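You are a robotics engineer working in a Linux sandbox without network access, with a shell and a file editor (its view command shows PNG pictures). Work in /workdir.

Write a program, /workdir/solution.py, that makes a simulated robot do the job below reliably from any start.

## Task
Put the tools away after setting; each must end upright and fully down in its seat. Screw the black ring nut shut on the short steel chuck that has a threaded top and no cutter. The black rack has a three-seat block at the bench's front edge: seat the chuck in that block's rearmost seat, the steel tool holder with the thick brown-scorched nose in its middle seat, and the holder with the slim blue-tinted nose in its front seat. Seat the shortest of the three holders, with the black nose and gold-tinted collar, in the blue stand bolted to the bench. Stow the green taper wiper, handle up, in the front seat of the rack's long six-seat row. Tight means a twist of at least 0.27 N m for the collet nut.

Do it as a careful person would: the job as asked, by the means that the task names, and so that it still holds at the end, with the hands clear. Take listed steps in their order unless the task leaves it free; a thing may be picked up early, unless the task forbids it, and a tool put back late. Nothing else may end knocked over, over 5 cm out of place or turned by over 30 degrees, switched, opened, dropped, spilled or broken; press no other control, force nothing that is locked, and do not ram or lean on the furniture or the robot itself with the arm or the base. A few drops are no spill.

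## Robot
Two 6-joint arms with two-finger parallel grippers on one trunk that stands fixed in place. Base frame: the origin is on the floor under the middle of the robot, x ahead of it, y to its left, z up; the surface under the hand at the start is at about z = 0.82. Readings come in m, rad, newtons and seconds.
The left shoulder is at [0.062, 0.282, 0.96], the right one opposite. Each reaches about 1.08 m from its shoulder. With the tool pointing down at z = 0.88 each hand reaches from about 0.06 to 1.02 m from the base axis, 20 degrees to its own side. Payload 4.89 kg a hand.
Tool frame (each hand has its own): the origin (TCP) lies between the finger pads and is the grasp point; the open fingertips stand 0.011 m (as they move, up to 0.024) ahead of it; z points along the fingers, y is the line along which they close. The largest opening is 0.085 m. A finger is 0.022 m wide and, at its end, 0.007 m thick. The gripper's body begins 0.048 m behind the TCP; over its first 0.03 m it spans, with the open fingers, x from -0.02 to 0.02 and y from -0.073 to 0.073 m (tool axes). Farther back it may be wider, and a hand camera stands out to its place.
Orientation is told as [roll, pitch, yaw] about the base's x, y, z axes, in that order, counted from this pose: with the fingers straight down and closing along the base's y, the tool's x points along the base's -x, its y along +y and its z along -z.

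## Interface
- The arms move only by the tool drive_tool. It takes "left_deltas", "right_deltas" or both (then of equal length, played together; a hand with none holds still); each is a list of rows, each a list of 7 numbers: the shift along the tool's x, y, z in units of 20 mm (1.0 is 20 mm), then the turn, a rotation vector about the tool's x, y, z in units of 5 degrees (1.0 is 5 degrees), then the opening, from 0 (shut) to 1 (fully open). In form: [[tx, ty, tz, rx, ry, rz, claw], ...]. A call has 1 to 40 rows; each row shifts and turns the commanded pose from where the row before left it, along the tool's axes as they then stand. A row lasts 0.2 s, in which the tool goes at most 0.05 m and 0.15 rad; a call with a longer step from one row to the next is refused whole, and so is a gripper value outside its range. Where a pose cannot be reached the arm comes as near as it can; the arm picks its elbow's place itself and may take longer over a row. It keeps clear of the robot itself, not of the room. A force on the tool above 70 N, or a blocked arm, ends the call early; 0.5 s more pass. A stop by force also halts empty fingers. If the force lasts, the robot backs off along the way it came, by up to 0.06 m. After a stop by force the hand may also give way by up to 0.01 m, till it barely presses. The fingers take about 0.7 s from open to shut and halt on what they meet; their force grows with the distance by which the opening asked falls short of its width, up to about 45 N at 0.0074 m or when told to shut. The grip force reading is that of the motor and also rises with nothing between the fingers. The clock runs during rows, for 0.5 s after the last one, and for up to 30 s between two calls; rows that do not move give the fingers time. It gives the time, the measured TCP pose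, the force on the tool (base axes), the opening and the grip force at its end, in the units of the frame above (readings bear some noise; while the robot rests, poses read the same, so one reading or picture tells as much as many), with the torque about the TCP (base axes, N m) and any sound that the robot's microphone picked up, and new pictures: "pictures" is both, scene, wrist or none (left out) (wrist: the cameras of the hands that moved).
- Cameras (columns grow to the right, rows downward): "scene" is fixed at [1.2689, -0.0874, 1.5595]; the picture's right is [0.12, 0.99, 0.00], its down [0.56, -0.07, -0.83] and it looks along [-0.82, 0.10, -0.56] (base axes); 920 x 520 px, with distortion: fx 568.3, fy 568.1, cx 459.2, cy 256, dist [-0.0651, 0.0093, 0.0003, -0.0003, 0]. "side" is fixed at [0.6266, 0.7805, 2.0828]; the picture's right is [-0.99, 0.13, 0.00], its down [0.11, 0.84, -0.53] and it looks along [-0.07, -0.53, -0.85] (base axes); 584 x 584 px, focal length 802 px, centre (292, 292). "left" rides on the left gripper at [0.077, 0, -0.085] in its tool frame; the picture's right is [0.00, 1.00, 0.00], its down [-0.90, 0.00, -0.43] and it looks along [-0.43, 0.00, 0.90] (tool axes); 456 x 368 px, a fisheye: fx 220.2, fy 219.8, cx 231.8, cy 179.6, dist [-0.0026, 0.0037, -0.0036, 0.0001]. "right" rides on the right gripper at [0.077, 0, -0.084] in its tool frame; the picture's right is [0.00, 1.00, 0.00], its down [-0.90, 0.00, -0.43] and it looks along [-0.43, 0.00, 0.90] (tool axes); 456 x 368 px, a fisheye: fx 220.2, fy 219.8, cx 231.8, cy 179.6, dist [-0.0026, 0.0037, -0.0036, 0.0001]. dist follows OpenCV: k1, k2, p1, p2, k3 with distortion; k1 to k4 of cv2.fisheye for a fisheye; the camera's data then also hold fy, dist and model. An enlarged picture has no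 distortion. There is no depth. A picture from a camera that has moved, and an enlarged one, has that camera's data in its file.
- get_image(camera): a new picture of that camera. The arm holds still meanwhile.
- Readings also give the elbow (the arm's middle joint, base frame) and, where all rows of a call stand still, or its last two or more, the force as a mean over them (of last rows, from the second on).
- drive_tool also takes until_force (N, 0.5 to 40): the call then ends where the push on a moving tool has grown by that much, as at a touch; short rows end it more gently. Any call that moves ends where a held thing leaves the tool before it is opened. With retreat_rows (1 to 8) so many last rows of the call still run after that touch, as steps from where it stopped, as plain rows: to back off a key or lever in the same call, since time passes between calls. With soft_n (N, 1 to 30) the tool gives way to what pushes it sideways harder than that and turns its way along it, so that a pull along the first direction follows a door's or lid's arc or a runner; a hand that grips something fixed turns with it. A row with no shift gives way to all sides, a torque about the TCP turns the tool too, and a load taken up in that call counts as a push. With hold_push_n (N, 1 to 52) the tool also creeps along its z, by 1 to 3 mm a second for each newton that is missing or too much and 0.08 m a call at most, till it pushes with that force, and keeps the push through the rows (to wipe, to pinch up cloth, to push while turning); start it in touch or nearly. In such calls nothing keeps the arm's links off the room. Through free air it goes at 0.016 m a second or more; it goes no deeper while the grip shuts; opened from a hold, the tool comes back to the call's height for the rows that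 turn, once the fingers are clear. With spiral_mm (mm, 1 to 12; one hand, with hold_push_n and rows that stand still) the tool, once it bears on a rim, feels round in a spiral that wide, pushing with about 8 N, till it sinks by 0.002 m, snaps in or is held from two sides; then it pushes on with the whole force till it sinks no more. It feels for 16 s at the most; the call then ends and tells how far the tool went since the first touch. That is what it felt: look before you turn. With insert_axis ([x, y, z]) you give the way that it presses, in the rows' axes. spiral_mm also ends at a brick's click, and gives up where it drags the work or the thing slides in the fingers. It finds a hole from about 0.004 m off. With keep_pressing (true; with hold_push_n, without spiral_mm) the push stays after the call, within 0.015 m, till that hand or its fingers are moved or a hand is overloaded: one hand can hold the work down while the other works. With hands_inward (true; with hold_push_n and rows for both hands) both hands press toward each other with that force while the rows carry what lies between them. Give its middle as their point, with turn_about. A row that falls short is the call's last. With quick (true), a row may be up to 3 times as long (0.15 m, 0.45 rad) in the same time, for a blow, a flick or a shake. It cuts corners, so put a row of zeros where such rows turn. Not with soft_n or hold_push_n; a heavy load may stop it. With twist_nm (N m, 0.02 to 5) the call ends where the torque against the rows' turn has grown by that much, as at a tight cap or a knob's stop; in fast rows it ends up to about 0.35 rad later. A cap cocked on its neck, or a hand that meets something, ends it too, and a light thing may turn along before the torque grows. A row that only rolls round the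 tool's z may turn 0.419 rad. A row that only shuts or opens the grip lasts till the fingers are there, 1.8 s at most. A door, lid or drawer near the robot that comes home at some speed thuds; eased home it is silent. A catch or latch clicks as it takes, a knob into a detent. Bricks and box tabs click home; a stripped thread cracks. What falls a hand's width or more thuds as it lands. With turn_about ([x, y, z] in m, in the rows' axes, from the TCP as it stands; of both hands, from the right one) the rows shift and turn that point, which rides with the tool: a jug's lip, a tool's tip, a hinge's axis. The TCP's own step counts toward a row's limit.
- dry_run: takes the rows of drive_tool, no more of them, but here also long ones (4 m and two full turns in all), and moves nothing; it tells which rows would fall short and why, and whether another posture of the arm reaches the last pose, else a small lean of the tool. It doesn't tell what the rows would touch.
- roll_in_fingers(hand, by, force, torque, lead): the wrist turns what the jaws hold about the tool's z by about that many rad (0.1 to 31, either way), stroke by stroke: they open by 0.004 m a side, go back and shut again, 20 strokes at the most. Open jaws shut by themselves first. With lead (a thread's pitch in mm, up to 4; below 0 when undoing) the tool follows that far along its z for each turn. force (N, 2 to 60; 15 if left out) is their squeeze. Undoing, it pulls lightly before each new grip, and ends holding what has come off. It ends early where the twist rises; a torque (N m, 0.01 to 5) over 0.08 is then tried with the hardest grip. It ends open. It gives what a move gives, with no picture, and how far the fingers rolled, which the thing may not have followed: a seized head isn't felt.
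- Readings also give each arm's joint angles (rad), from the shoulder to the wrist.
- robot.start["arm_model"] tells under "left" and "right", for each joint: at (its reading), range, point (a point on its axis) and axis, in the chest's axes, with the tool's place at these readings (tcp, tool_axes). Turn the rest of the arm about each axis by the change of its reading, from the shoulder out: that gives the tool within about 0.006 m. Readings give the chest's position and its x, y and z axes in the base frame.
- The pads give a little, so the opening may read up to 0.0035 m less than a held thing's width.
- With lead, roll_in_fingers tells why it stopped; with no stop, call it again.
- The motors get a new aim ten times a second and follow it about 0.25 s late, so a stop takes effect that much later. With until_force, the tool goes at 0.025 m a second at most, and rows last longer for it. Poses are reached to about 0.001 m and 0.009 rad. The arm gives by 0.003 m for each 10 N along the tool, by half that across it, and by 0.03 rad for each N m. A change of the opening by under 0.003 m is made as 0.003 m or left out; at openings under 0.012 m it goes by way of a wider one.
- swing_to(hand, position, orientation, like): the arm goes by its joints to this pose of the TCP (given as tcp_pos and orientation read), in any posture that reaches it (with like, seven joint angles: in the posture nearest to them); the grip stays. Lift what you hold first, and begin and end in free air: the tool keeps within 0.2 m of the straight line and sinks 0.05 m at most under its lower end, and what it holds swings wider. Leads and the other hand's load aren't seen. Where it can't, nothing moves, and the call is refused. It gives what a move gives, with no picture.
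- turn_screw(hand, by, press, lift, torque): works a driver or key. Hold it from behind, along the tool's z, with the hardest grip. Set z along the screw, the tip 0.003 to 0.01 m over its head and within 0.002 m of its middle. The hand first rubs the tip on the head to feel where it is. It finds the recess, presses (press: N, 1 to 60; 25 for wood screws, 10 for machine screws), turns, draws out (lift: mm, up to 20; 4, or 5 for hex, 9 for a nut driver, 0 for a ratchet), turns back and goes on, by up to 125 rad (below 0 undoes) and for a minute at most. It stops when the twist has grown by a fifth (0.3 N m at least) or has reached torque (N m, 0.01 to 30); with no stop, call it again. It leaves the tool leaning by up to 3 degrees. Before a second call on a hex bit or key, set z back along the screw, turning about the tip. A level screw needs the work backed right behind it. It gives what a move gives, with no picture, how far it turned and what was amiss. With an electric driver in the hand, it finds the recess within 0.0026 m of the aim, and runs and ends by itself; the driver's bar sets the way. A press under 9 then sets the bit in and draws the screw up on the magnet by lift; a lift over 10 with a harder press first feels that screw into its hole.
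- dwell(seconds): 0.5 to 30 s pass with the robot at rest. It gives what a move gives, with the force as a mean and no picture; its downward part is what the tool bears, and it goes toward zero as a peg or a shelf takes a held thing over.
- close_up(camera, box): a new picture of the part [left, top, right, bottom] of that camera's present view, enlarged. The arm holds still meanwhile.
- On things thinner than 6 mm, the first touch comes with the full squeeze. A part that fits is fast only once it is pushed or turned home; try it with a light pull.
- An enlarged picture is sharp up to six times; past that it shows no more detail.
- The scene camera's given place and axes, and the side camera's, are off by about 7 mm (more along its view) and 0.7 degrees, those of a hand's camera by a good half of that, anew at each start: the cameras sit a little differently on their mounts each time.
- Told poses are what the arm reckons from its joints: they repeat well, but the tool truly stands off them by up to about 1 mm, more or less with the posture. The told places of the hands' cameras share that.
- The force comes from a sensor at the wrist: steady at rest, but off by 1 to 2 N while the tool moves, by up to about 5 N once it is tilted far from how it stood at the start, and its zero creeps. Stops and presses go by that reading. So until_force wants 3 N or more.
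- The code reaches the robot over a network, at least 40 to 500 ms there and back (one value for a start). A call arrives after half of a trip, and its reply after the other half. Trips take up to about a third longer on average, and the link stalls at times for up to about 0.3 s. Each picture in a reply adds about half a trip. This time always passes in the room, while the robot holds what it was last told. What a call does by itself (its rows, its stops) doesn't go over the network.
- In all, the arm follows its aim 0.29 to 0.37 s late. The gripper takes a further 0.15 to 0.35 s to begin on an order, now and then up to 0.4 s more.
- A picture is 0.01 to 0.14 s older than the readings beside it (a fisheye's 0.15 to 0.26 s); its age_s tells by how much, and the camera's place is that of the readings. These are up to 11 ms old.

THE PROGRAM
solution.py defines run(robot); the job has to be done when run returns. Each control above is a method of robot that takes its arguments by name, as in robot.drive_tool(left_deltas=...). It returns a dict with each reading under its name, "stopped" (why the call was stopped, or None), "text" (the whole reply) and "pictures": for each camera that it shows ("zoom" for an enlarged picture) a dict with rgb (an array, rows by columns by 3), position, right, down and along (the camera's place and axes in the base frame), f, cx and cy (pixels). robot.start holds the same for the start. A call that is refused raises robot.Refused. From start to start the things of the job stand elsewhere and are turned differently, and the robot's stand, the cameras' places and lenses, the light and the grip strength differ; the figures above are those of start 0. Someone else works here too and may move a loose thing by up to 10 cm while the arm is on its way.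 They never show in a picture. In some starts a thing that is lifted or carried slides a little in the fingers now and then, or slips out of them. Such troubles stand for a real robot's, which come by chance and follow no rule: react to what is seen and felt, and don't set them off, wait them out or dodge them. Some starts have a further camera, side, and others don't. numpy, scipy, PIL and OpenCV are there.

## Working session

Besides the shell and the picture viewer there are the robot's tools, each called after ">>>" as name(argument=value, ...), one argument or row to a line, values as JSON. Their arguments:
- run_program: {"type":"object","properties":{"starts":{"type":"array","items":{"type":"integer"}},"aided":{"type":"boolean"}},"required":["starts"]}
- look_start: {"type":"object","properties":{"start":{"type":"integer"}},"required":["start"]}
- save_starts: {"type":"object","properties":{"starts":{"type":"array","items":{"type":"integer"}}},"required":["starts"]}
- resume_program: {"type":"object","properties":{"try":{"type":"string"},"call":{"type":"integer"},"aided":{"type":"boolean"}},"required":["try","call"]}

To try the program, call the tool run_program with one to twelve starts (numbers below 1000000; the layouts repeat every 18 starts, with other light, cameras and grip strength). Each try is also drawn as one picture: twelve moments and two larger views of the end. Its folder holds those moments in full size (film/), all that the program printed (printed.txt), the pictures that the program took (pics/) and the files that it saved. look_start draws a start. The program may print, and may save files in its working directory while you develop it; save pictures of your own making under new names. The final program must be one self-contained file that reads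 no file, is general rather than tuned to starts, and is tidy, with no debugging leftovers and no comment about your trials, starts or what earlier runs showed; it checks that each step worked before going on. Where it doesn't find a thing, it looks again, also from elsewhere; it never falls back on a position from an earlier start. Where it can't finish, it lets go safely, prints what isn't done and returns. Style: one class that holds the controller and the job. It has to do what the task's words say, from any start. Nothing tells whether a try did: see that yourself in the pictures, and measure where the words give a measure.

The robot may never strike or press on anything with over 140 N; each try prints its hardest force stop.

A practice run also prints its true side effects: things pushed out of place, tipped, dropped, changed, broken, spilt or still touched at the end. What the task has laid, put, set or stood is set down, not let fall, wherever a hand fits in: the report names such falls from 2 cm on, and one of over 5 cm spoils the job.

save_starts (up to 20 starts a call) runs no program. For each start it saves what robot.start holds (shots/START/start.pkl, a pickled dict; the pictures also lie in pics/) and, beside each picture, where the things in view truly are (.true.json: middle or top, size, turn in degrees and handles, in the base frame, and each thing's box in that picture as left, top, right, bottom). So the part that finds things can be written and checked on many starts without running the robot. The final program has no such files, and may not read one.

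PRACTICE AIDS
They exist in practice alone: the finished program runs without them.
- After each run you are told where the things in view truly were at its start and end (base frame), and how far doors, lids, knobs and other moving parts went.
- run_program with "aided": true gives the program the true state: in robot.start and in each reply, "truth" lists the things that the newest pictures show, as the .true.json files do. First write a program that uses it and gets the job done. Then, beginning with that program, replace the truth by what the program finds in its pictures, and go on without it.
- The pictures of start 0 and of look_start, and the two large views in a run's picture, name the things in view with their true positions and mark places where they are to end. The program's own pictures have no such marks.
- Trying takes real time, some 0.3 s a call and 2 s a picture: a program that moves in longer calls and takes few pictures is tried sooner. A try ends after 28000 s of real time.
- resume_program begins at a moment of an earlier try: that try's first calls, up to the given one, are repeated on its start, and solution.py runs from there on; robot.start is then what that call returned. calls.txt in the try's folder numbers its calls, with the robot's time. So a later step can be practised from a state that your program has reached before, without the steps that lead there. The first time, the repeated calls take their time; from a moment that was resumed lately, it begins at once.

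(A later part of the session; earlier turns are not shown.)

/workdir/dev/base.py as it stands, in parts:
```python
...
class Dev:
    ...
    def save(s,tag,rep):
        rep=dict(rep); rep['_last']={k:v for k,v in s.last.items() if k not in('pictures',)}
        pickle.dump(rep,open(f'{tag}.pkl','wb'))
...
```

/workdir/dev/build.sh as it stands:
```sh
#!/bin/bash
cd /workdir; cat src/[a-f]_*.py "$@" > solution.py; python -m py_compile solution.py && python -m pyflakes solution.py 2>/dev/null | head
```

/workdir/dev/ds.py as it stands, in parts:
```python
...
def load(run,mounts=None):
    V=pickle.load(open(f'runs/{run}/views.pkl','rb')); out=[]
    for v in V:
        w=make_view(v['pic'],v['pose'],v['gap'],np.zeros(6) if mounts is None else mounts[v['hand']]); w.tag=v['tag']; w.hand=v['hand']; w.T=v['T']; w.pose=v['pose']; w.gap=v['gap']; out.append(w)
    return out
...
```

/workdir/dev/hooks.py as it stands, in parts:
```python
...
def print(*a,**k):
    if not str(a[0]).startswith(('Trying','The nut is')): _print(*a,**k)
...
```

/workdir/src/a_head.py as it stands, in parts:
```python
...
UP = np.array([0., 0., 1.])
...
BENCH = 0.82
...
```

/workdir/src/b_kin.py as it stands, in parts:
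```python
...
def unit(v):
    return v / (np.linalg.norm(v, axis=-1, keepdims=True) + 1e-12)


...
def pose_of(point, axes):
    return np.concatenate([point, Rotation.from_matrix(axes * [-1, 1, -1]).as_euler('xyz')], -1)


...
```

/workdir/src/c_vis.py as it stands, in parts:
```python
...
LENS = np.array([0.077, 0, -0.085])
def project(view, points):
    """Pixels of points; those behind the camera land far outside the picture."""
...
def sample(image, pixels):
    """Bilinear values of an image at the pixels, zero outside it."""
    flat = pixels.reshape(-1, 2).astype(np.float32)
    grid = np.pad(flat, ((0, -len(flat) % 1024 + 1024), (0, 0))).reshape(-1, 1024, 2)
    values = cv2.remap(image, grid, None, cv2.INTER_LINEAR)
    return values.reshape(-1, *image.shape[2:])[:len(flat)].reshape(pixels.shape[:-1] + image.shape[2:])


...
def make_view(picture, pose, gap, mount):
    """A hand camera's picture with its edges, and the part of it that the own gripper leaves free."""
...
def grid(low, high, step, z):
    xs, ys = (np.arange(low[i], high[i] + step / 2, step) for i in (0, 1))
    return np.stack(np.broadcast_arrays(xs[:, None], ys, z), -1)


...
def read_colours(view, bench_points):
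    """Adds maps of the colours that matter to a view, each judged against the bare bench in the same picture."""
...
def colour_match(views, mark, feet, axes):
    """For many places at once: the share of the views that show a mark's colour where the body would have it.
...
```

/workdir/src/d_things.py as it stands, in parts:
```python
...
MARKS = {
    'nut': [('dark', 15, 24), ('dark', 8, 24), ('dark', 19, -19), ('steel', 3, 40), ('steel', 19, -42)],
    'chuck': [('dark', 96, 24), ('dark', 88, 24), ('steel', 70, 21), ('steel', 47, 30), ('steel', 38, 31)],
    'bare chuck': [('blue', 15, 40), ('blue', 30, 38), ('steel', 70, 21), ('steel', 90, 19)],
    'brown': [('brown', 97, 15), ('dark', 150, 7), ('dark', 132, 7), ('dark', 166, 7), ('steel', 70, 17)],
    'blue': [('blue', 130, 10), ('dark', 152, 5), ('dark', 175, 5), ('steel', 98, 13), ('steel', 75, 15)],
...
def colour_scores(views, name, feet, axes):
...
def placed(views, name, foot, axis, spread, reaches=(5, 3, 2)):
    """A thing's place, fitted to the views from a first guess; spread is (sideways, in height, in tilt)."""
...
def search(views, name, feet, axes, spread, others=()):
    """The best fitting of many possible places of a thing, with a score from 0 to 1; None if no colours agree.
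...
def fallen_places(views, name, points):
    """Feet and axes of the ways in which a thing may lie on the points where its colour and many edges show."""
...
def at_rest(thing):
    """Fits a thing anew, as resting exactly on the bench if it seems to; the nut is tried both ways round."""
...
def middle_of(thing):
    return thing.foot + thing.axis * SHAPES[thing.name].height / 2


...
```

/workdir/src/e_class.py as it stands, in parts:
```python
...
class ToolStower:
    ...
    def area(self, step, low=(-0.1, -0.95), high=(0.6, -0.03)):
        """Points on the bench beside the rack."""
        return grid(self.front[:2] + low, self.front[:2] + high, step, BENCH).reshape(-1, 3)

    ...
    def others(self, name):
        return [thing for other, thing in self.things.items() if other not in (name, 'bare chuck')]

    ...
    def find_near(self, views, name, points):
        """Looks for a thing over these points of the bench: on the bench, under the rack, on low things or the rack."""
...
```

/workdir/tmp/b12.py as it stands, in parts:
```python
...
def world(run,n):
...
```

>>> run_program(
  starts=[112,113,114,115,116,117,118,119,120,121,122,123],
  aided=false,
)

```text
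start 112: the program ran to its end; ended at 644 s after 316 calls; force stops 0; side effects: taper wiper on the floor; picture: runs/027_start112/film.png
truly, at the start (base frame, m): collet chuck middle [0.77, 0.07, 0.882], turned -90.0 degrees; taper wiper middle [0.537, 0.096, 0.873], turned -161.0 degrees; rack seat 7 top [0.52, 0.405, 1.008], turned -90.0 degrees; rack seat 3 top [0.704, 0.267, 1.008], turned -90.0 degrees; tool holder middle [0.57, -0.419, 0.907], turned -68.0 degrees; rack seat 2 top [0.599, 0.261, 1.008], turned -90.0 degrees; tool holder middle [0.559, -0.175, 0.912], turned -69.0 degrees; rack seat 1 top [0.512, 0.253, 1.008], turned -90.0 degrees; tool holder middle [0.562, -0.079, 0.897], turned 164.0 degrees; assembly stand top [0.77, 0.07, 0.832], turned -90.0 degrees
truly, at the end (base frame, m): collet chuck middle [0.704, 0.267, 1.057], turned -90.0 degrees; taper wiper middle [0.311, -0.06, 0.026], turned 36.0 degrees; rack seat 7 top [0.52, 0.405, 1.008], turned -90.0 degrees; rack seat 3 top [0.704, 0.267, 1.008], turned -90.0 degrees; tool holder middle [0.599, 0.26, 1.095], turned 20.0 degrees; rack seat 2 top [0.599, 0.261, 1.008], turned -90.0 degrees; tool holder middle [0.512, 0.254, 1.1], turned -9.0 degrees; rack seat 1 top [0.512, 0.253, 1.008], turned -90.0 degrees; tool holder middle [0.769, 0.07, 0.91], turned 161.0 degrees; assembly stand top [0.77, 0.07, 0.832], turned -90.0 degrees
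The nut is shut with a twist of 0.48 N m.
Trying again: the taper wiper has moved.
Trying again: the taper wiper slipped in the fingers.
Trying again: the taper wiper slipped in the fingers.
Not done: seating the taper wiper (the taper wiper was not found).

start 113: the program ran to its end; ended at 461 s after 212 calls; force stops 0; side effects: none; picture: runs/027_start113/film.png
truly, at the start (base frame, m): collet chuck middle [0.77, 0.07, 0.882], turned -90.0 degrees; taper wiper middle [0.539, 0.07, 0.873], turned -6.0 degrees; rack seat 7 top [0.52, 0.405, 1.008], turned -90.0 degrees; rack seat 3 top [0.704, 0.267, 1.008], turned -90.0 degrees; tool holder middle [0.557, -0.393, 0.907], turned 169.0 degrees; rack seat 2 top [0.599, 0.261, 1.008], turned -90.0 degrees; tool holder middle [0.585, -0.175, 0.912], turned 12.0 degrees; rack seat 1 top [0.512, 0.253, 1.008], turned -90.0 degrees; tool holder middle [0.599, -0.079, 0.897], turned 177.0 degrees; assembly stand top [0.77, 0.07, 0.832], turned -90.0 degrees
truly, at the end (base frame, m): collet chuck middle [0.704, 0.267, 1.057], turned -83.0 degrees; taper wiper middle [0.52, 0.405, 1.064], turned 15.0 degrees; rack seat 7 top [0.52, 0.405, 1.008], turned -90.0 degrees; rack seat 3 top [0.704, 0.267, 1.008], turned -90.0 degrees; tool holder middle [0.599, 0.261, 1.095], turned -101.0 degrees; rack seat 2 top [0.599, 0.261, 1.008], turned -90.0 degrees; tool holder middle [0.511, 0.253, 1.1], turned 75.0 degrees; rack seat 1 top [0.512, 0.253, 1.008], turned -90.0 degrees; tool holder middle [0.77, 0.07, 0.91], turned 178.0 degrees; assembly stand top [0.77, 0.07, 0.832], turned -90.0 degrees
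The nut is shut with a twist of 0.49 N m.
All is put away.

start 114: the program ran to its end; ended at 450 s after 213 calls; force stops 0; side effects: none; picture: runs/027_start114/film.png
truly, at the start (base frame, m): collet chuck middle [0.77, 0.07, 0.882], turned -90.0 degrees; taper wiper middle [0.545, 0.037, 0.873], turned 70.0 degrees; rack seat 7 top [0.52, 0.405, 1.008], turned -90.0 degrees; rack seat 3 top [0.704, 0.267, 1.008], turned -90.0 degrees; tool holder middle [0.563, -0.372, 0.907], turned -168.0 degrees; rack seat 2 top [0.599, 0.261, 1.008], turned -90.0 degrees; tool holder middle [0.582, -0.167, 0.912], turned -20.0 degrees; rack seat 1 top [0.512, 0.253, 1.008], turned -90.0 degrees; tool holder middle [0.556, -0.067, 0.897], turned 99.0 degrees; assembly stand top [0.77, 0.07, 0.832], turned -90.0 degrees
truly, at the end (base frame, m): collet chuck middle [0.704, 0.266, 1.057], turned -86.0 degrees; taper wiper middle [0.52, 0.405, 1.064], turned 70.0 degrees; rack seat 7 top [0.52, 0.405, 1.008], turned -90.0 degrees; rack seat 3 top [0.704, 0.267, 1.008], turned -90.0 degrees; tool holder middle [0.599, 0.261, 1.095], turned -77.0 degrees; rack seat 2 top [0.599, 0.261, 1.008], turned -90.0 degrees; tool holder middle [0.513, 0.253, 1.1], turned 40.0 degrees; rack seat 1 top [0.512, 0.253, 1.008], turned -90.0 degrees; tool holder middle [0.771, 0.069, 0.91], turned 99.0 degrees; assembly stand top [0.77, 0.07, 0.832], turned -90.0 degrees
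The nut is shut with a twist of 0.42 N m.
All is put away.

start 115: the program ran to its end; ended at 479 s after 225 calls; force stops 0; side effects: none; picture: runs/027_start115/film.png
truly, at the start (base frame, m): collet chuck middle [0.77, 0.07, 0.882], turned -90.0 degrees; taper wiper middle [0.455, 0.042, 0.873], turned -86.0 degrees; rack seat 7 top [0.52, 0.405, 1.008], turned -90.0 degrees; rack seat 3 top [0.704, 0.267, 1.008], turned -90.0 degrees; tool holder middle [0.581, -0.404, 0.907], turned -171.0 degrees; rack seat 2 top [0.599, 0.261, 1.008], turned -90.0 degrees; tool holder middle [0.575, -0.2, 0.912], turned -90.0 degrees; rack seat 1 top [0.512, 0.253, 1.008], turned -90.0 degrees; tool holder middle [0.619, -0.048, 0.897], turned -114.0 degrees; assembly stand top [0.77, 0.07, 0.832], turned -90.0 degrees
truly, at the end (base frame, m): collet chuck middle [0.704, 0.267, 1.057], turned -100.0 degrees; taper wiper middle [0.52, 0.405, 1.064], turned -72.0 degrees; rack seat 7 top [0.52, 0.405, 1.008], turned -90.0 degrees; rack seat 3 top [0.704, 0.267, 1.008], turned -90.0 degrees; tool holder middle [0.599, 0.262, 1.095], turned -81.0 degrees; rack seat 2 top [0.599, 0.261, 1.008], turned -90.0 degrees; tool holder middle [0.512, 0.254, 1.1], turned -40.0 degrees; rack seat 1 top [0.512, 0.253, 1.008], turned -90.0 degrees; tool holder middle [0.77, 0.07, 0.91], turned -114.0 degrees; assembly stand top [0.77, 0.07, 0.832], turned -90.0 degrees
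The nut is shut with a twist of 0.44 N m.
Trying again: the taper wiper has moved.
All is put away.

start 116: the program ran to its end; ended at 545 s after 252 calls; force stops 0; side effects: none; picture: runs/027_start116/film.png
truly, at the start (base frame, m): collet chuck middle [0.77, 0.07, 0.882], turned -90.0 degrees; taper wiper middle [0.505, 0.082, 0.873], turned -140.0 degrees; rack seat 7 top [0.52, 0.405, 1.008], turned -90.0 degrees; rack seat 3 top [0.704, 0.267, 1.008], turned -90.0 degrees; tool holder middle [0.582, -0.286, 0.907], turned 110.0 degrees; rack seat 2 top [0.599, 0.261, 1.008], turned -90.0 degrees; tool holder middle [0.57, -0.17, 0.912], turned -176.0 degrees; rack seat 1 top [0.512, 0.253, 1.008], turned -90.0 degrees; tool holder middle [0.576, -0.076, 0.897], turned -10.0 degrees; assembly stand top [0.77, 0.07, 0.832], turned -90.0 degrees
truly, at the end (base frame, m): collet chuck middle [0.704, 0.267, 1.057], turned -83.0 degrees; taper wiper middle [0.52, 0.405, 1.064], turned -125.0 degrees; rack seat 7 top [0.52, 0.405, 1.008], turned -90.0 degrees; rack seat 3 top [0.704, 0.267, 1.008], turned -90.0 degrees; tool holder middle [0.599, 0.261, 1.095], turned 170.0 degrees; rack seat 2 top [0.599, 0.261, 1.008], turned -90.0 degrees; tool holder middle [0.513, 0.254, 1.1], turned -116.0 degrees; rack seat 1 top [0.512, 0.253, 1.008], turned -90.0 degrees; tool holder middle [0.77, 0.069, 0.91], turned -10.0 degrees; assembly stand top [0.77, 0.07, 0.832], turned -90.0 degrees
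truly, parts that move: bench scale tare button slides from 0 (shut) to 2 (open) mm: -0 at the start, -0 to -0 on the way, -0 at the end
Trying again: the collet nut slipped in the fingers.
The nut is shut with a twist of 0.41 N m.
All is put away.

start 117: the program ran to its end; ended at 587 s after 269 calls; force stops 0; side effects: none; picture: runs/027_start117/film.png
truly, at the start (base frame, m): collet chuck middle [0.77, 0.07, 0.882], turned -90.0 degrees; taper wiper middle [0.566, 0.076, 0.873], turned 117.0 degrees; rack seat 7 top [0.52, 0.405, 1.008], turned -90.0 degrees; rack seat 3 top [0.704, 0.267, 1.008], turned -90.0 degrees; tool holder middle [0.585, -0.357, 0.907], turned -33.0 degrees; rack seat 2 top [0.599, 0.261, 1.008], turned -90.0 degrees; tool holder middle [0.584, -0.159, 0.912], turned 15.0 degrees; rack seat 1 top [0.512, 0.253, 1.008], turned -90.0 degrees; tool holder middle [0.611, -0.04, 0.897], turned -171.0 degrees; assembly stand top [0.77, 0.07, 0.832], turned -90.0 degrees
truly, at the end (base frame, m): collet chuck middle [0.704, 0.267, 1.057], turned -88.0 degrees; taper wiper middle [0.52, 0.405, 1.064], turned 135.0 degrees; rack seat 7 top [0.52, 0.405, 1.008], turned -90.0 degrees; rack seat 3 top [0.704, 0.267, 1.008], turned -90.0 degrees; tool holder middle [0.6, 0.261, 1.095], turned 37.0 degrees; rack seat 2 top [0.599, 0.261, 1.008], turned -90.0 degrees; tool holder middle [0.512, 0.253, 1.1], turned 79.0 degrees; rack seat 1 top [0.512, 0.253, 1.008], turned -90.0 degrees; tool holder middle [0.77, 0.07, 0.91], turned -171.0 degrees; assembly stand top [0.77, 0.07, 0.832], turned -90.0 degrees
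Trying again: the collet nut slipped in the fingers.
Trying again: the collet nut slipped in the fingers.
The nut is shut with a twist of 0.53 N m.
Trying again: the taper wiper has moved.
All is put away.

start 118: the program ran to its end; ended at 460 s after 209 calls; force stops 0; side effects: none; picture: runs/027_start118/film.png
truly, at the start (base frame, m): collet chuck middle [0.77, 0.07, 0.882], turned -90.0 degrees; taper wiper middle [0.472, 0.047, 0.873], turned -160.0 degrees; rack seat 7 top [0.52, 0.405, 1.008], turned -90.0 degrees; rack seat 3 top [0.704, 0.267, 1.008], turned -90.0 degrees; tool holder middle [0.574, -0.359, 0.907], turned 108.0 degrees; rack seat 2 top [0.599, 0.261, 1.008], turned -90.0 degrees; tool holder middle [0.572, -0.183, 0.912], turned 57.0 degrees; rack seat 1 top [0.512, 0.253, 1.008], turned -90.0 degrees; tool holder middle [0.62, -0.049, 0.897], turned -137.0 degrees; assembly stand top [0.77, 0.07, 0.832], turned -90.0 degrees; tube cap middle [0.75, -0.27, 0.906], turned -90.0 degrees; collet nut middle [0.67, -0.15, 0.831], turned -90.0 degrees; end mill tube middle [0.75, -0.27, 0.866], turned -90.0 degrees; 12 mm end mill middle [0.77, -0.149, 0.869], turned -50.0 degrees; 12 mm end mill middle [0.77, -0.111, 0.869], turned -70.0 degrees; 12 mm end mill middle [0.77, -0.073, 0.869], turned -90.0 degrees
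truly, at the end (base frame, m): collet chuck middle [0.704, 0.267, 1.057], turned -113.0 degrees; taper wiper middle [0.521, 0.405, 1.064], turned -140.0 degrees; rack seat 7 top [0.52, 0.405, 1.008], turned -90.0 degrees; rack seat 3 top [0.704, 0.267, 1.008], turned -90.0 degrees; tool holder middle [0.599, 0.262, 1.095], turned -171.0 degrees; rack seat 2 top [0.599, 0.261, 1.008], turned -90.0 degrees; tool holder middle [0.512, 0.254, 1.1], turned 117.0 degrees; rack seat 1 top [0.512, 0.253, 1.008], turned -90.0 degrees; tool holder middle [0.77, 0.07, 0.91], turned -137.0 degrees; assembly stand top [0.77, 0.07, 0.832], turned -90.0 degrees
The nut is shut with a twist of 0.47 N m.
All is put away.

start 119: the program ran to its end; ended at 497 s after 241 calls; force stops 0; side effects: none; picture: runs/027_start119/film.png
truly, at the start (base frame, m): collet chuck middle [0.77, 0.07, 0.882], turned -90.0 degrees; taper wiper middle [0.626, 0.04, 0.873], turned -117.0 degrees; rack seat 7 top [0.52, 0.405, 1.008], turned -90.0 degrees; rack seat 3 top [0.704, 0.267, 1.008], turned -90.0 degrees; tool holder middle [0.57, -0.405, 0.907], turned 85.0 degrees; rack seat 2 top [0.599, 0.261, 1.008], turned -90.0 degrees; tool holder middle [0.569, -0.158, 0.912], turned 138.0 degrees; rack seat 1 top [0.512, 0.253, 1.008], turned -90.0 degrees; tool holder middle [0.527, -0.043, 0.897], turned -177.0 degrees; assembly stand top [0.77, 0.07, 0.832], turned -90.0 degrees
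truly, at the end (base frame, m): collet chuck middle [0.705, 0.266, 1.057], turned -81.0 degrees; taper wiper middle [0.52, 0.405, 1.064], turned -97.0 degrees; rack seat 7 top [0.52, 0.405, 1.008], turned -90.0 degrees; rack seat 3 top [0.704, 0.267, 1.008], turned -90.0 degrees; tool holder middle [0.599, 0.261, 1.095], turned 175.0 degrees; rack seat 2 top [0.599, 0.261, 1.008], turned -90.0 degrees; tool holder middle [0.513, 0.254, 1.1], turned -162.0 degrees; rack seat 1 top [0.512, 0.253, 1.008], turned -90.0 degrees; tool holder middle [0.77, 0.07, 0.91], turned -177.0 degrees; assembly stand top [0.77, 0.07, 0.832], turned -90.0 degrees
The nut is shut with a twist of 0.42 N m.
All is put away.

start 120: the program ran to its end; ended at 574 s after 262 calls; force stops 0; side effects: none; picture: runs/027_start120/film.png
truly, at the start (base frame, m): collet chuck middle [0.72, 0.02, 0.882], turned -90.0 degrees; taper wiper middle [0.562, 0.041, 0.873], turned 104.0 degrees; rack seat 7 top [0.47, 0.355, 1.008], turned -90.0 degrees; rack seat 3 top [0.654, 0.217, 1.008], turned -90.0 degrees; tool holder middle [0.545, -0.413, 0.907], turned 137.0 degrees; rack seat 2 top [0.549, 0.211, 1.008], turned -90.0 degrees; tool holder middle [0.534, -0.239, 0.912], turned 174.0 degrees; rack seat 1 top [0.462, 0.203, 1.008], turned -90.0 degrees; tool holder middle [0.518, -0.129, 0.897], turned -83.0 degrees; assembly stand top [0.72, 0.02, 0.832], turned -90.0 degrees
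truly, at the end (base frame, m): collet chuck middle [0.654, 0.217, 1.057], turned -84.0 degrees; taper wiper middle [0.471, 0.355, 1.064], turned 104.0 degrees; rack seat 7 top [0.47, 0.355, 1.008], turned -90.0 degrees; rack seat 3 top [0.654, 0.217, 1.008], turned -90.0 degrees; tool holder middle [0.549, 0.211, 1.095], turned -134.0 degrees; rack seat 2 top [0.549, 0.211, 1.008], turned -90.0 degrees; tool holder middle [0.462, 0.204, 1.1], turned -117.0 degrees; rack seat 1 top [0.462, 0.203, 1.008], turned -90.0 degrees; tool holder middle [0.72, 0.021, 0.91], turned -34.0 degrees; assembly stand top [0.72, 0.02, 0.832], turned -90.0 degrees
truly, parts that move: bench scale tare button slides from 0 (shut) to 2 (open) mm: -0 at the start, -0 to -0 on the way, -0 at the end
Trying again: the nut reached a twist of only 0.06 N m.
The nut is shut with a twist of 0.47 N m.
All is put away.

start 121: the program ran to its end; ended at 426 s after 209 calls; force stops 0; side effects: none; picture: runs/027_start121/film.png
truly, at the start (base frame, m): collet chuck middle [0.72, 0.12, 0.882], turned -90.0 degrees; taper wiper middle [0.435, 0.091, 0.873], turned 160.0 degrees; rack seat 7 top [0.47, 0.455, 1.008], turned -90.0 degrees; rack seat 3 top [0.654, 0.317, 1.008], turned -90.0 degrees; tool holder middle [0.532, -0.368, 0.907], turned 164.0 degrees; rack seat 2 top [0.549, 0.311, 1.008], turned -90.0 degrees; tool holder middle [0.519, -0.125, 0.912], turned -124.0 degrees; rack seat 1 top [0.462, 0.303, 1.008], turned -90.0 degrees; tool holder middle [0.561, 0.0, 0.897], turned 139.0 degrees; assembly stand top [0.72, 0.12, 0.832], turned -90.0 degrees; collet nut middle [0.62, -0.1, 0.831], turned -90.0 degrees
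truly, at the end (base frame, m): collet chuck middle [0.654, 0.317, 1.057], turned -83.0 degrees; taper wiper middle [0.47, 0.455, 1.064], turned 170.0 degrees; rack seat 7 top [0.47, 0.455, 1.008], turned -90.0 degrees; rack seat 3 top [0.654, 0.317, 1.008], turned -90.0 degrees; tool holder middle [0.549, 0.312, 1.095], turned -97.0 degrees; rack seat 2 top [0.549, 0.311, 1.008], turned -90.0 degrees; tool holder middle [0.463, 0.304, 1.1], turned -65.0 degrees; rack seat 1 top [0.462, 0.303, 1.008], turned -90.0 degrees; tool holder middle [0.72, 0.119, 0.91], turned 139.0 degrees; assembly stand top [0.72, 0.12, 0.832], turned -90.0 degrees
The nut is shut with a twist of 0.43 N m.
All is put away.

start 122: the program ran to its end; ended at 445 s after 210 calls; force stops 0; side effects: none; picture: runs/027_start122/film.png
truly, at the start (base frame, m): collet chuck middle [0.72, 0.07, 0.882], turned -90.0 degrees; taper wiper middle [0.423, 0.074, 0.873], turned 126.0 degrees; rack seat 7 top [0.47, 0.405, 1.008], turned -90.0 degrees; rack seat 3 top [0.654, 0.267, 1.008], turned -90.0 degrees; tool holder middle [0.513, -0.399, 0.907], turned -165.0 degrees; rack seat 2 top [0.549, 0.261, 1.008], turned -90.0 degrees; tool holder middle [0.505, -0.195, 0.912], turned 11.0 degrees; rack seat 1 top [0.462, 0.253, 1.008], turned -90.0 degrees; tool holder middle [0.542, -0.061, 0.897], turned 127.0 degrees; assembly stand top [0.72, 0.07, 0.832], turned -90.0 degrees
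truly, at the end (base frame, m): collet chuck middle [0.654, 0.267, 1.057], turned -81.0 degrees; taper wiper middle [0.471, 0.405, 1.064], turned 124.0 degrees; rack seat 7 top [0.47, 0.405, 1.008], turned -90.0 degrees; rack seat 3 top [0.654, 0.267, 1.008], turned -90.0 degrees; tool holder middle [0.549, 0.261, 1.095], turned -75.0 degrees; rack seat 2 top [0.549, 0.261, 1.008], turned -90.0 degrees; tool holder middle [0.462, 0.254, 1.1], turned 81.0 degrees; rack seat 1 top [0.462, 0.253, 1.008], turned -90.0 degrees; tool holder middle [0.721, 0.069, 0.91], turned 127.0 degrees; assembly stand top [0.72, 0.07, 0.832], turned -90.0 degrees
The nut is shut with a twist of 0.48 N m.
All is put away.

start 123: the program ran to its end; ended at 630 s after 327 calls; force stops 0; side effects: none; picture: runs/027_start123/film.png
truly, at the start (base frame, m): collet chuck middle [0.72, 0.07, 0.882], turned -90.0 degrees; taper wiper middle [0.485, 0.068, 0.873], turned -127.0 degrees; rack seat 7 top [0.47, 0.405, 1.008], turned -90.0 degrees; rack seat 3 top [0.654, 0.267, 1.008], turned -90.0 degrees; tool holder middle [0.531, -0.422, 0.907], turned 161.0 degrees; rack seat 2 top [0.549, 0.261, 1.008], turned -90.0 degrees; tool holder middle [0.521, -0.184, 0.912], turned 120.0 degrees; rack seat 1 top [0.462, 0.253, 1.008], turned -90.0 degrees; tool holder middle [0.53, -0.06, 0.897], turned -87.0 degrees; assembly stand top [0.72, 0.07, 0.832], turned -90.0 degrees
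truly, at the end (base frame, m): collet chuck middle [0.72, 0.07, 0.882], turned -90.0 degrees; taper wiper middle [0.47, 0.404, 1.064], turned -96.0 degrees; rack seat 7 top [0.47, 0.405, 1.008], turned -90.0 degrees; rack seat 3 top [0.654, 0.267, 1.008], turned -90.0 degrees; tool holder middle [0.549, 0.261, 1.095], turned -111.0 degrees; rack seat 2 top [0.549, 0.261, 1.008], turned -90.0 degrees; tool holder middle [0.462, 0.254, 1.1], turned -170.0 degrees; rack seat 1 top [0.462, 0.253, 1.008], turned -90.0 degrees; tool holder middle [0.53, -0.06, 0.897], turned -87.0 degrees; assembly stand top [0.72, 0.07, 0.832], turned -90.0 degrees
Trying again: the arm got stuck on its way.
Trying again: the arm got stuck on its way.
Trying again: the arm got stuck on its way.
Trying again: the arm got stuck on its way.
Trying again: the arm got stuck on its way.
Trying again: the arm got stuck on its way.
Trying again: the arm got stuck on its way.
Trying again: the arm got stuck on its way.
Trying again: the arm got stuck on its way.
Trying again: the arm got stuck on its way.
Trying again: the arm got stuck on its way.
Trying again: the arm got stuck on its way.
Trying again: the arm got stuck on its way.
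Trying again: the arm got stuck on its way.
Not done: screwing the nut shut (the arm got stuck on its way).
Not done: seating the chuck (its nut is not shut).
Not done: seating the black-nosed holder (its seat is taken by the chuck).
```

```bash
cd /workdir; ls runs/027_start123 runs/027_start123/* | head -40; sed -n 40,135p runs/027_start123/calls.txt | cut -c1-260
```

```text
runs/027_start123/calls.txt
runs/027_start123/film.png
runs/027_start123/printed.txt
runs/027_start123/solution.py

runs/027_start123:
calls.txt
film
film.png
pics
printed.txt
solution.py

runs/027_start123/film:
00_0s.png
01_29s.png
02_53s.png
03_93s.png
04_123s.png
05_155s.png
06_197s.png
07_248s.png
08_311s.png
09_431s.png
10_535s.png
11_630s.png

runs/027_start123/pics:
000_left.json
000_left.png
000_right.json
000_right.png
000_scene.json
000_scene.png
000_side.json
000_side.png
004_left.json
004_left.png
006_left.json
006_left.png
40 81.0 s drive_tool
41 82.7 s drive_tool
42 87.7 s drive_tool
43 87.8 s get_image
44 93.2 s drive_tool
45 93.3 s get_image
46 97.2 s drive_tool
47 97.3 s get_image
48 102.4 s drive_tool
49 102.5 s get_image
50 108.9 s drive_tool
51 109.1 s get_image
52 111.2 s drive_tool
53 112.4 s drive_tool
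54 113.7 s drive_tool
55 114.9 s drive_tool
56 116.7 s dwell
57 117.7 s drive_tool
58 119.0 s drive_tool
59 122.8 s drive_tool
60 123.0 s get_image
61 127.4 s drive_tool
62 127.5 s get_image
63 129.3 s drive_tool
64 133.4 s drive_tool
65 135.0 s drive_tool
66 135.1 s get_image
67 137.1 s drive_tool
68 139.2 s drive_tool
69 140.2 s drive_tool
70 141.5 s drive_tool
71 142.7 s drive_tool
72 144.3 s dwell
73 145.4 s drive_tool
74 146.7 s drive_tool
75 150.5 s drive_tool
76 150.6 s get_image
77 155.0 s drive_tool
78 155.1 s get_image
79 157.0 s drive_tool
80 161.0 s drive_tool
81 162.7 s drive_tool
82 162.8 s get_image
83 164.7 s drive_tool
84 166.8 s drive_tool
85 167.8 s drive_tool
86 169.1 s drive_tool
87 170.3 s drive_tool
88 171.9 s dwell
89 173.0 s drive_tool
90 176.9 s drive_tool
91 177.0 s get_image
92 181.4 s drive_tool
93 181.5 s get_image
94 183.4 s drive_tool
95 187.4 s drive_tool
96 189.1 s drive_tool
97 189.2 s get_image
98 191.3 s drive_tool
99 193.6 s drive_tool
100 194.8 s drive_tool
101 196.2 s drive_tool
102 197.4 s drive_tool
103 199.1 s dwell
104 200.1 s drive_tool
105 204.0 s drive_tool
106 204.1 s get_image
107 208.4 s drive_tool
108 208.6 s get_image
109 210.4 s drive_tool
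110 214.5 s drive_tool
111 216.1 s drive_tool
112 216.3 s get_image
113 218.8 s drive_tool
114 220.7 s drive_tool
115 221.9 s drive_tool
116 223.2 s drive_tool
117 224.4 s drive_tool
118 226.0 s dwell
119 227.1 s drive_tool
120 230.7 s drive_tool
121 230.9 s get_image
122 235.2 s drive_tool
123 235.3 s get_image
124 237.2 s drive_tool
125 241.2 s drive_tool
126 242.9 s drive_tool
127 243.0 s get_image
128 245.6 s drive_tool
129 247.6 s drive_tool
130 248.9 s drive_tool
131 250.1 s drive_tool
132 251.3 s drive_tool
133 253.0 s dwell
134 254.0 s drive_tool
135 257.7 s drive_tool
```

View /workdir/runs/027_start123/film.png

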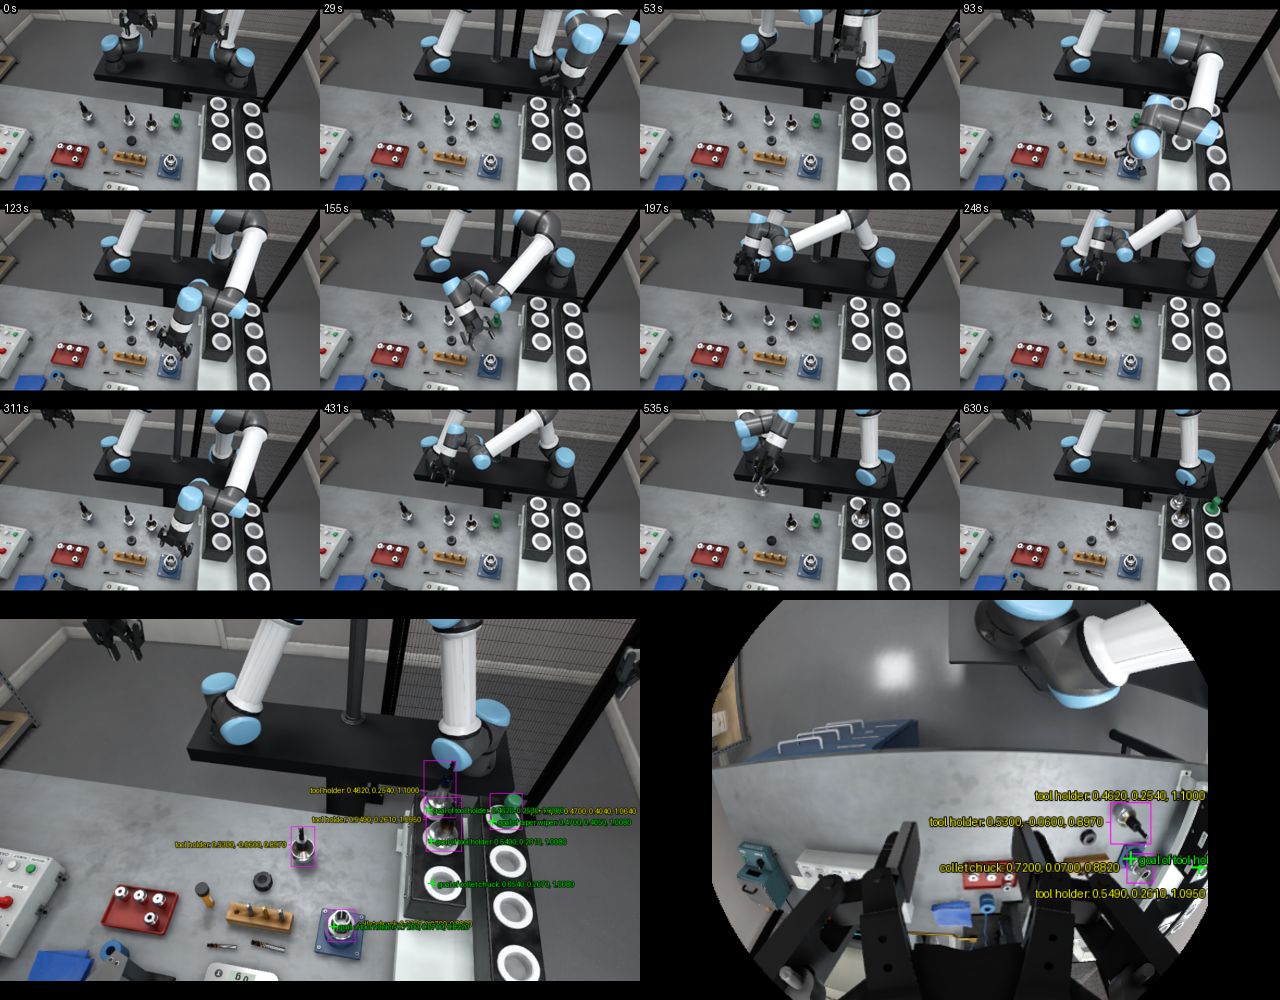

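```bash
cd /workdir; python - <<'EOF'
import json,glob,numpy as np
np.set_printoptions(suppress=True,precision=3)
for f in sorted(glob.glob('runs/027_start123/pics/*.json'))[18:48]:
    j=json.load(open(f)); print(f[-16:],np.array(j['position']),np.array(j['along']),np.array(j['right']))
EOF
dev/build.sh dev/hooks.py; cat dev/resume.py
```

```text
s/043_right.json [ 0.524 -0.177  1.293] [ 0.429  0.001 -0.903] [-0.004  1.    -0.001]
s/045_right.json [ 0.503 -0.407  1.294] [ 0.43  -0.001 -0.903] [0.004 1.    0.001]
s/048_right.json [ 0.289 -0.328  1.262] [ 0.713 -0.003 -0.701] [ 0.001  1.    -0.003]
s/050_right.json [ 0.289 -0.027  1.264] [ 0.712  0.003 -0.703] [-0.005  1.    -0.001]
cs/056_left.json [0.624 0.074 1.077] [ 0.712 -0.04  -0.701] [ 0.051  0.999 -0.005]
cs/059_left.json [0.81  0.115 1.075] [-0.634 -0.325 -0.701] [ 0.454 -0.891  0.002]
cs/061_left.json [ 0.569 -0.005  1.087] [ 0.236 -0.668 -0.706] [ 0.942  0.337 -0.004]
cs/064_left.json [ 0.571 -0.22   1.119] [ 0.298  0.409 -0.862] [-0.811  0.586 -0.003]
cs/067_left.json [ 0.304 -0.179  1.052] [ 0.719 -0.495 -0.489] [0.568 0.823 0.001]
cs/078_left.json [0.635 0.114 1.075] [ 0.629 -0.333 -0.703] [0.469 0.883 0.002]
cs/080_left.json [ 0.608 -0.052  1.005] [ 0.661  0.706 -0.254] [-0.73   0.684  0.001]
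cs/085_left.json [ 0.304 -0.178  1.051] [ 0.717 -0.492 -0.494] [0.567 0.824 0.003]
cs/097_left.json [0.634 0.116 1.073] [ 0.631 -0.337 -0.699] [ 0.469  0.883 -0.001]
cs/100_left.json [ 0.608 -0.052  1.005] [ 0.66   0.708 -0.251] [-0.732  0.681 -0.001]
cs/104_left.json [ 0.305 -0.18   1.053] [ 0.716 -0.491 -0.496] [ 0.565  0.825 -0.001]
cs/115_left.json [0.635 0.115 1.074] [ 0.629 -0.334 -0.702] [ 0.467  0.884 -0.002]
cs/117_left.json [ 0.607 -0.052  1.004] [ 0.662  0.707 -0.248] [-0.73   0.683 -0.001]
cs/122_left.json [ 0.304 -0.178  1.054] [ 0.717 -0.491 -0.495] [0.566 0.825 0.001]
cs/132_left.json [0.634 0.116 1.074] [ 0.63  -0.335 -0.701] [ 0.466  0.885 -0.004]
cs/135_left.json [ 0.608 -0.052  1.003] [ 0.664  0.706 -0.247] [-0.729  0.685 -0.002]
cs/139_left.json [ 0.304 -0.179  1.053] [ 0.715 -0.492 -0.496] [ 0.566  0.824 -0.002]
cs/149_left.json [0.636 0.114 1.074] [ 0.629 -0.338 -0.701] [ 0.47   0.883 -0.004]
cs/152_left.json [ 0.608 -0.052  1.004] [ 0.663  0.707 -0.248] [-0.729  0.685  0.004]
cs/156_left.json [ 0.305 -0.18   1.052] [ 0.718 -0.491 -0.492] [0.565 0.825 0.001]
cs/166_left.json [0.635 0.116 1.076] [ 0.628 -0.336 -0.702] [0.472 0.881 0.001]
cs/169_left.json [ 0.608 -0.053  1.004] [ 0.658  0.711 -0.25 ] [-0.734  0.68   0.002]
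cs/173_left.json [ 0.304 -0.178  1.051] [ 0.717 -0.498 -0.488] [ 0.569  0.823 -0.003]
cs/183_left.json [0.634 0.116 1.076] [ 0.626 -0.333 -0.705] [ 0.469  0.883 -0.001]
cs/185_left.json [ 0.608 -0.052  1.004] [ 0.662  0.708 -0.246] [-0.731  0.683  0.002]
cs/190_left.json [ 0.305 -0.179  1.053] [ 0.717 -0.494 -0.492] [ 0.567  0.824 -0.003]


def run(robot):
    RUN,N,STEP=RESUME
    exec(open('/workdir/dev/st0.py').read(),globals())
    W=pickle.load(open(f'/workdir/runs/{RUN}/world.pkl','rb')); V=pickle.load(open(f'/workdir/runs/{RUN}/views.pkl','rb'))
    v=[v for v in V if v['n']<=N][-1]
    for k in ('arm_model','chest position'): robot.start.setdefault(k,ST[k])
    d=Dev(robot); d.__dict__.update(W); d.hand=v['hand']
    d.claw={h:min(1,robot.start[h+'_finger_gap']/MAX_GAP) for h in HANDS}
    d.things={k:SimpleNamespace(name=k,foot=t['foot'],axis=t['axis']) for k,t in v['things'].items()}
    for n in ORDER+('nut',):
        if n in v['T']: d.lost[n]=np.array(v['T'][n]['centre'])
    d.map_obstacles()
    try: print(d.attempt(*eval(STEP)))
    except Exception: print(traceback.format_exc()[-700:]); d.log(traceback.format_exc())
    finally: d.dump(); print('; '.join(d.short)[-900:])
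```

>>> run_program(
  starts=[123],
  aided=true,
)

```text
start 123: the program ran to its end; ended at 530 s after 253 calls; force stops 0; side effects: none; picture: runs/028_start123/film.png
truly, at the start (base frame, m): collet chuck middle [0.72, 0.07, 0.882], turned -90.0 degrees; taper wiper middle [0.485, 0.068, 0.873], turned -127.0 degrees; rack seat 7 top [0.47, 0.405, 1.008], turned -90.0 degrees; rack seat 3 top [0.654, 0.267, 1.008], turned -90.0 degrees; tool holder middle [0.531, -0.422, 0.907], turned 161.0 degrees; rack seat 2 top [0.549, 0.261, 1.008], turned -90.0 degrees; tool holder middle [0.521, -0.184, 0.912], turned 120.0 degrees; rack seat 1 top [0.462, 0.253, 1.008], turned -90.0 degrees; tool holder middle [0.53, -0.06, 0.897], turned -87.0 degrees; assembly stand top [0.72, 0.07, 0.832], turned -90.0 degrees
truly, at the end (base frame, m): collet chuck middle [0.654, 0.267, 1.057], turned -89.0 degrees; taper wiper middle [0.47, 0.405, 1.064], turned -94.0 degrees; rack seat 7 top [0.47, 0.405, 1.008], turned -90.0 degrees; rack seat 3 top [0.654, 0.267, 1.008], turned -90.0 degrees; tool holder middle [0.549, 0.261, 1.095], turned -109.0 degrees; rack seat 2 top [0.549, 0.261, 1.008], turned -90.0 degrees; tool holder middle [0.462, 0.254, 1.1], turned -169.0 degrees; rack seat 1 top [0.462, 0.253, 1.008], turned -90.0 degrees; tool holder middle [0.72, 0.07, 0.91], turned -77.0 degrees; assembly stand top [0.72, 0.07, 0.832], turned -90.0 degrees
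All is put away.
T0.41; #171 blue-nosed holder slid
```

View /workdir/runs/027_start123/pics/064_left.png

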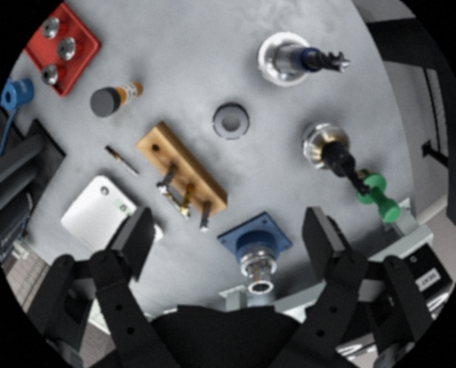

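View /workdir/runs/027_start123/pics/067_left.png

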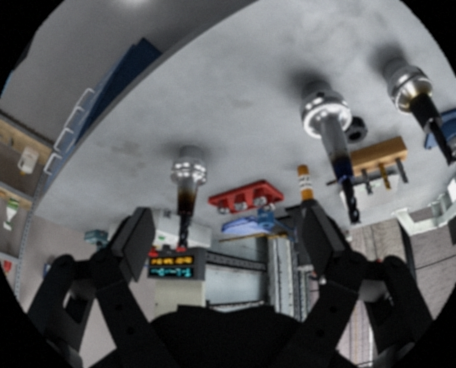

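```bash
cd /workdir; cat > tmp/e3.py <<'EOF'
exec(open('tmp/b12.py').read().split("if __name__")[0])
import json
from PIL import Image
s=world('028_start123',46)
print({k:t.foot for k,t in s.things.items()})
def load(n,hand='left'):
    j=json.load(open(f'runs/027_start123/pics/{n:03d}_{hand}.json')); j['rgb']=np.array(Image.open(f'runs/027_start123/pics/{n:03d}_{hand}.png').convert('RGB'))
    A=np.array([j['right'],j['down'],j['along']]); z=unit(-0.43*A[1]+0.9*A[2]); y=A[0]; x=np.cross(y,z); ax=np.c_[x,y,z]
    pose=pose_of(np.array(j['position'])-ax@LENS,ax)
    v=make_view(j,pose,0.085,s.mount[hand]); return read_colours(v,s.area(0.01, (-0.06, -0.8), (0.4, -0.1)))
if __name__=='__main__':
    views=[load(61),load(64)]; print([v.pose for v in views],load(67).pose)
    near=middle_of(s.things['nut']); points = grid(near - 0.17, near + 0.17, 0.003, BENCH).reshape(-1, 3)
    f=s.find_near(views,'nut',points); print(f and (f.foot,f.axis,f.score,f.edges))
    f=f and at_rest(f); print(f and (f.foot,f.axis,f.edges))
    t=placed(views,'nut',s.things['nut'].foot,UP,(0.005, 0.003, 0.05)); print(t.foot,t.edges,colour_scores(views,'nut',t.foot[None],t.axis[None]),[[round(float(colour_match([v],m,t.foot[None],t.axis[None])[0]),2) for m in MARKS['nut']] for v in views])
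    Image.fromarray(np.hstack([v.rgb for v in views])).resize((1824,736),Image.LANCZOS).save('tmp/e3.png')
EOF
python tmp/e3.py; grep -n -A14 "survey nut" runs/028_start123/log.txt | head -5; grep -E "located|survey" runs/028_start123/log.txt
```

```text
{'nut': array([ 0.619, -0.151,  0.82 ]), 'bare chuck': array([0.721, 0.069, 0.833]), 'brown': array([ 0.529, -0.422,  0.82 ]), 'blue': array([ 0.52 , -0.185,  0.82 ]), 'black': array([ 0.53 , -0.061,  0.82 ]), 'wiper': array([0.485, 0.067, 0.82 ])}
[array([ 0.603, -0.1  ,  1.033, -0.004, -0.341, -1.225]), array([ 0.621, -0.152,  1.041, -0.003, -0.085,  0.945])] [ 0.396 -0.242  1.027  0.001 -0.614 -0.604]
(array([ 0.621, -0.15 ,  0.82 ]), array([-0.006, -0.031,  1.   ]), np.float64(0.405397277042769), np.float64(0.5472415607172774))
(array([ 0.621, -0.151,  0.82 ]), array([0., 0., 1.]), np.float64(0.5426475787013777))
[ 0.621 -0.15   0.82 ] 0.5465307492658232 [0.74] [[0.91, 0.91, 0.45, 0.91, 0.91], [0.74, 0.47, 0.0, 0.77, 0.79]]
41:#39 survey nut 0.38 [ 0.619 -0.151  0.82 ] err [-1.1 -1.4  0.1] tilt 0.0 true 0
42-#39 survey bare chuck 0.35 [0.72  0.069 0.833] err [-0.3 -0.9  0. ] tilt 0.0 true 0
43-#39 survey brown 0.41 [ 0.529 -0.422  0.82 ] err [-1.8 -0.3 -0. ] tilt 0.0 true 0
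44-#39 survey blue 0.38 [ 0.52  -0.185  0.82 ] err [-1.1 -1.4  0.5] tilt 0.0 true 0
45-#39 survey black 0.32 [ 0.53  -0.061  0.82 ] err [ 0.2 -0.6 -0. ] tilt 0.0 true 0
#39 survey nut 0.38 [ 0.619 -0.151  0.82 ] err [-1.1 -1.4  0.1] tilt 0.0 true 0
#39 survey bare chuck 0.35 [0.72  0.069 0.833] err [-0.3 -0.9  0. ] tilt 0.0 true 0
#39 survey brown 0.41 [ 0.529 -0.422  0.82 ] err [-1.8 -0.3 -0. ] tilt 0.0 true 0
#39 survey blue 0.38 [ 0.52  -0.185  0.82 ] err [-1.1 -1.4  0.5] tilt 0.0 true 0
#39 survey black 0.32 [ 0.53  -0.061  0.82 ] err [ 0.2 -0.6 -0. ] tilt 0.0 true 0
#39 survey wiper 0.54 [0.485 0.067 0.82 ] err [-0.4 -0.9  0.5] tilt 0.0 true 0
#59 located nut [ 0.621 -0.151  0.82 ] [0. 0. 1.] 0.48 err [ 0.8 -0.7  0.1] tilt 0.0 true 0
#102 located chuck [0.722 0.07  0.833] [-0.011 -0.008  1.   ] 0.45 err [1.3 0.3 0.3] tilt 0.8 true 0
#126 located brown [ 0.53  -0.422  0.82 ] [0. 0. 1.] 0.41 err [-0.8 -0.3 -0. ] tilt 0.0 true 0
#159 located blue [ 0.521 -0.184  0.82 ] [ 0. -0.  1.] 0.40 err [-0.5 -0.4  0.5] tilt 0.0 true 0
#177 located blue [ 0.521 -0.186  0.82 ] [0. 0. 1.] 0.36 err [-0.2 -0.7  0.5] tilt 0.0 true 0
#198 located black [ 0.53 -0.06  0.82] [0. 0. 1.] 0.38 err [-0.3 -0.4 -0. ] tilt 0.0 true 0
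#220 located wiper [0.486 0.067 0.82 ] [0. 0. 1.] 0.54 err [ 0.7 -0.7  0.5] tilt 0.0 true 0
```

```bash
cd /workdir; cat > tmp/e4.py <<'EOF'
exec(open('tmp/e3.py').read().split("if __name__")[0])
views=[load(61),load(64)]
rng=np.random.default_rng(0)
for k in range(6):
    near=middle_of(s.things['nut'])+np.r_[rng.normal(0,0.0015,2),0]; points = grid(near - 0.17, near + 0.17, 0.003, BENCH).reshape(-1, 3)
    points = points[points[:, 0] > s.front[0] - 0.075]
    f=search(views,'nut',*fallen_places(views,'nut',points),(0.008,0.008,0.15),s.others('nut'))
    print('fallen',f and (middle_of(f),f.axis,round(f.score,3),round(f.edges,2)),[(project(v,middle_of(f)),sample(v.free,project(v,middle_of(f)[None]))) for v in views])
    f=s.find_near(views,'nut',points); print('   near',f and (middle_of(f),f.axis,f.score,f.edges))
t=np.array([0.483,-0.302,0.845]); print([project(v,t) for v in views])
EOF
python tmp/e4.py
```

```text
Traceback (most recent call last):
  File "/workdir/tmp/e4.py", line 1, in <module>
    exec(open('tmp/e3.py').read().split("if __name__")[0])
    ~~~~^^^^^^^^^^^^^^^^^^^^^^^^^^^^^^^^^^^^^^^^^^^^^^^^^^
  File "<string>", line 1
    exec(open('tmp/b12.py').read().split("
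                                         ^
SyntaxError: unterminated string literal (detected at line 1)
```

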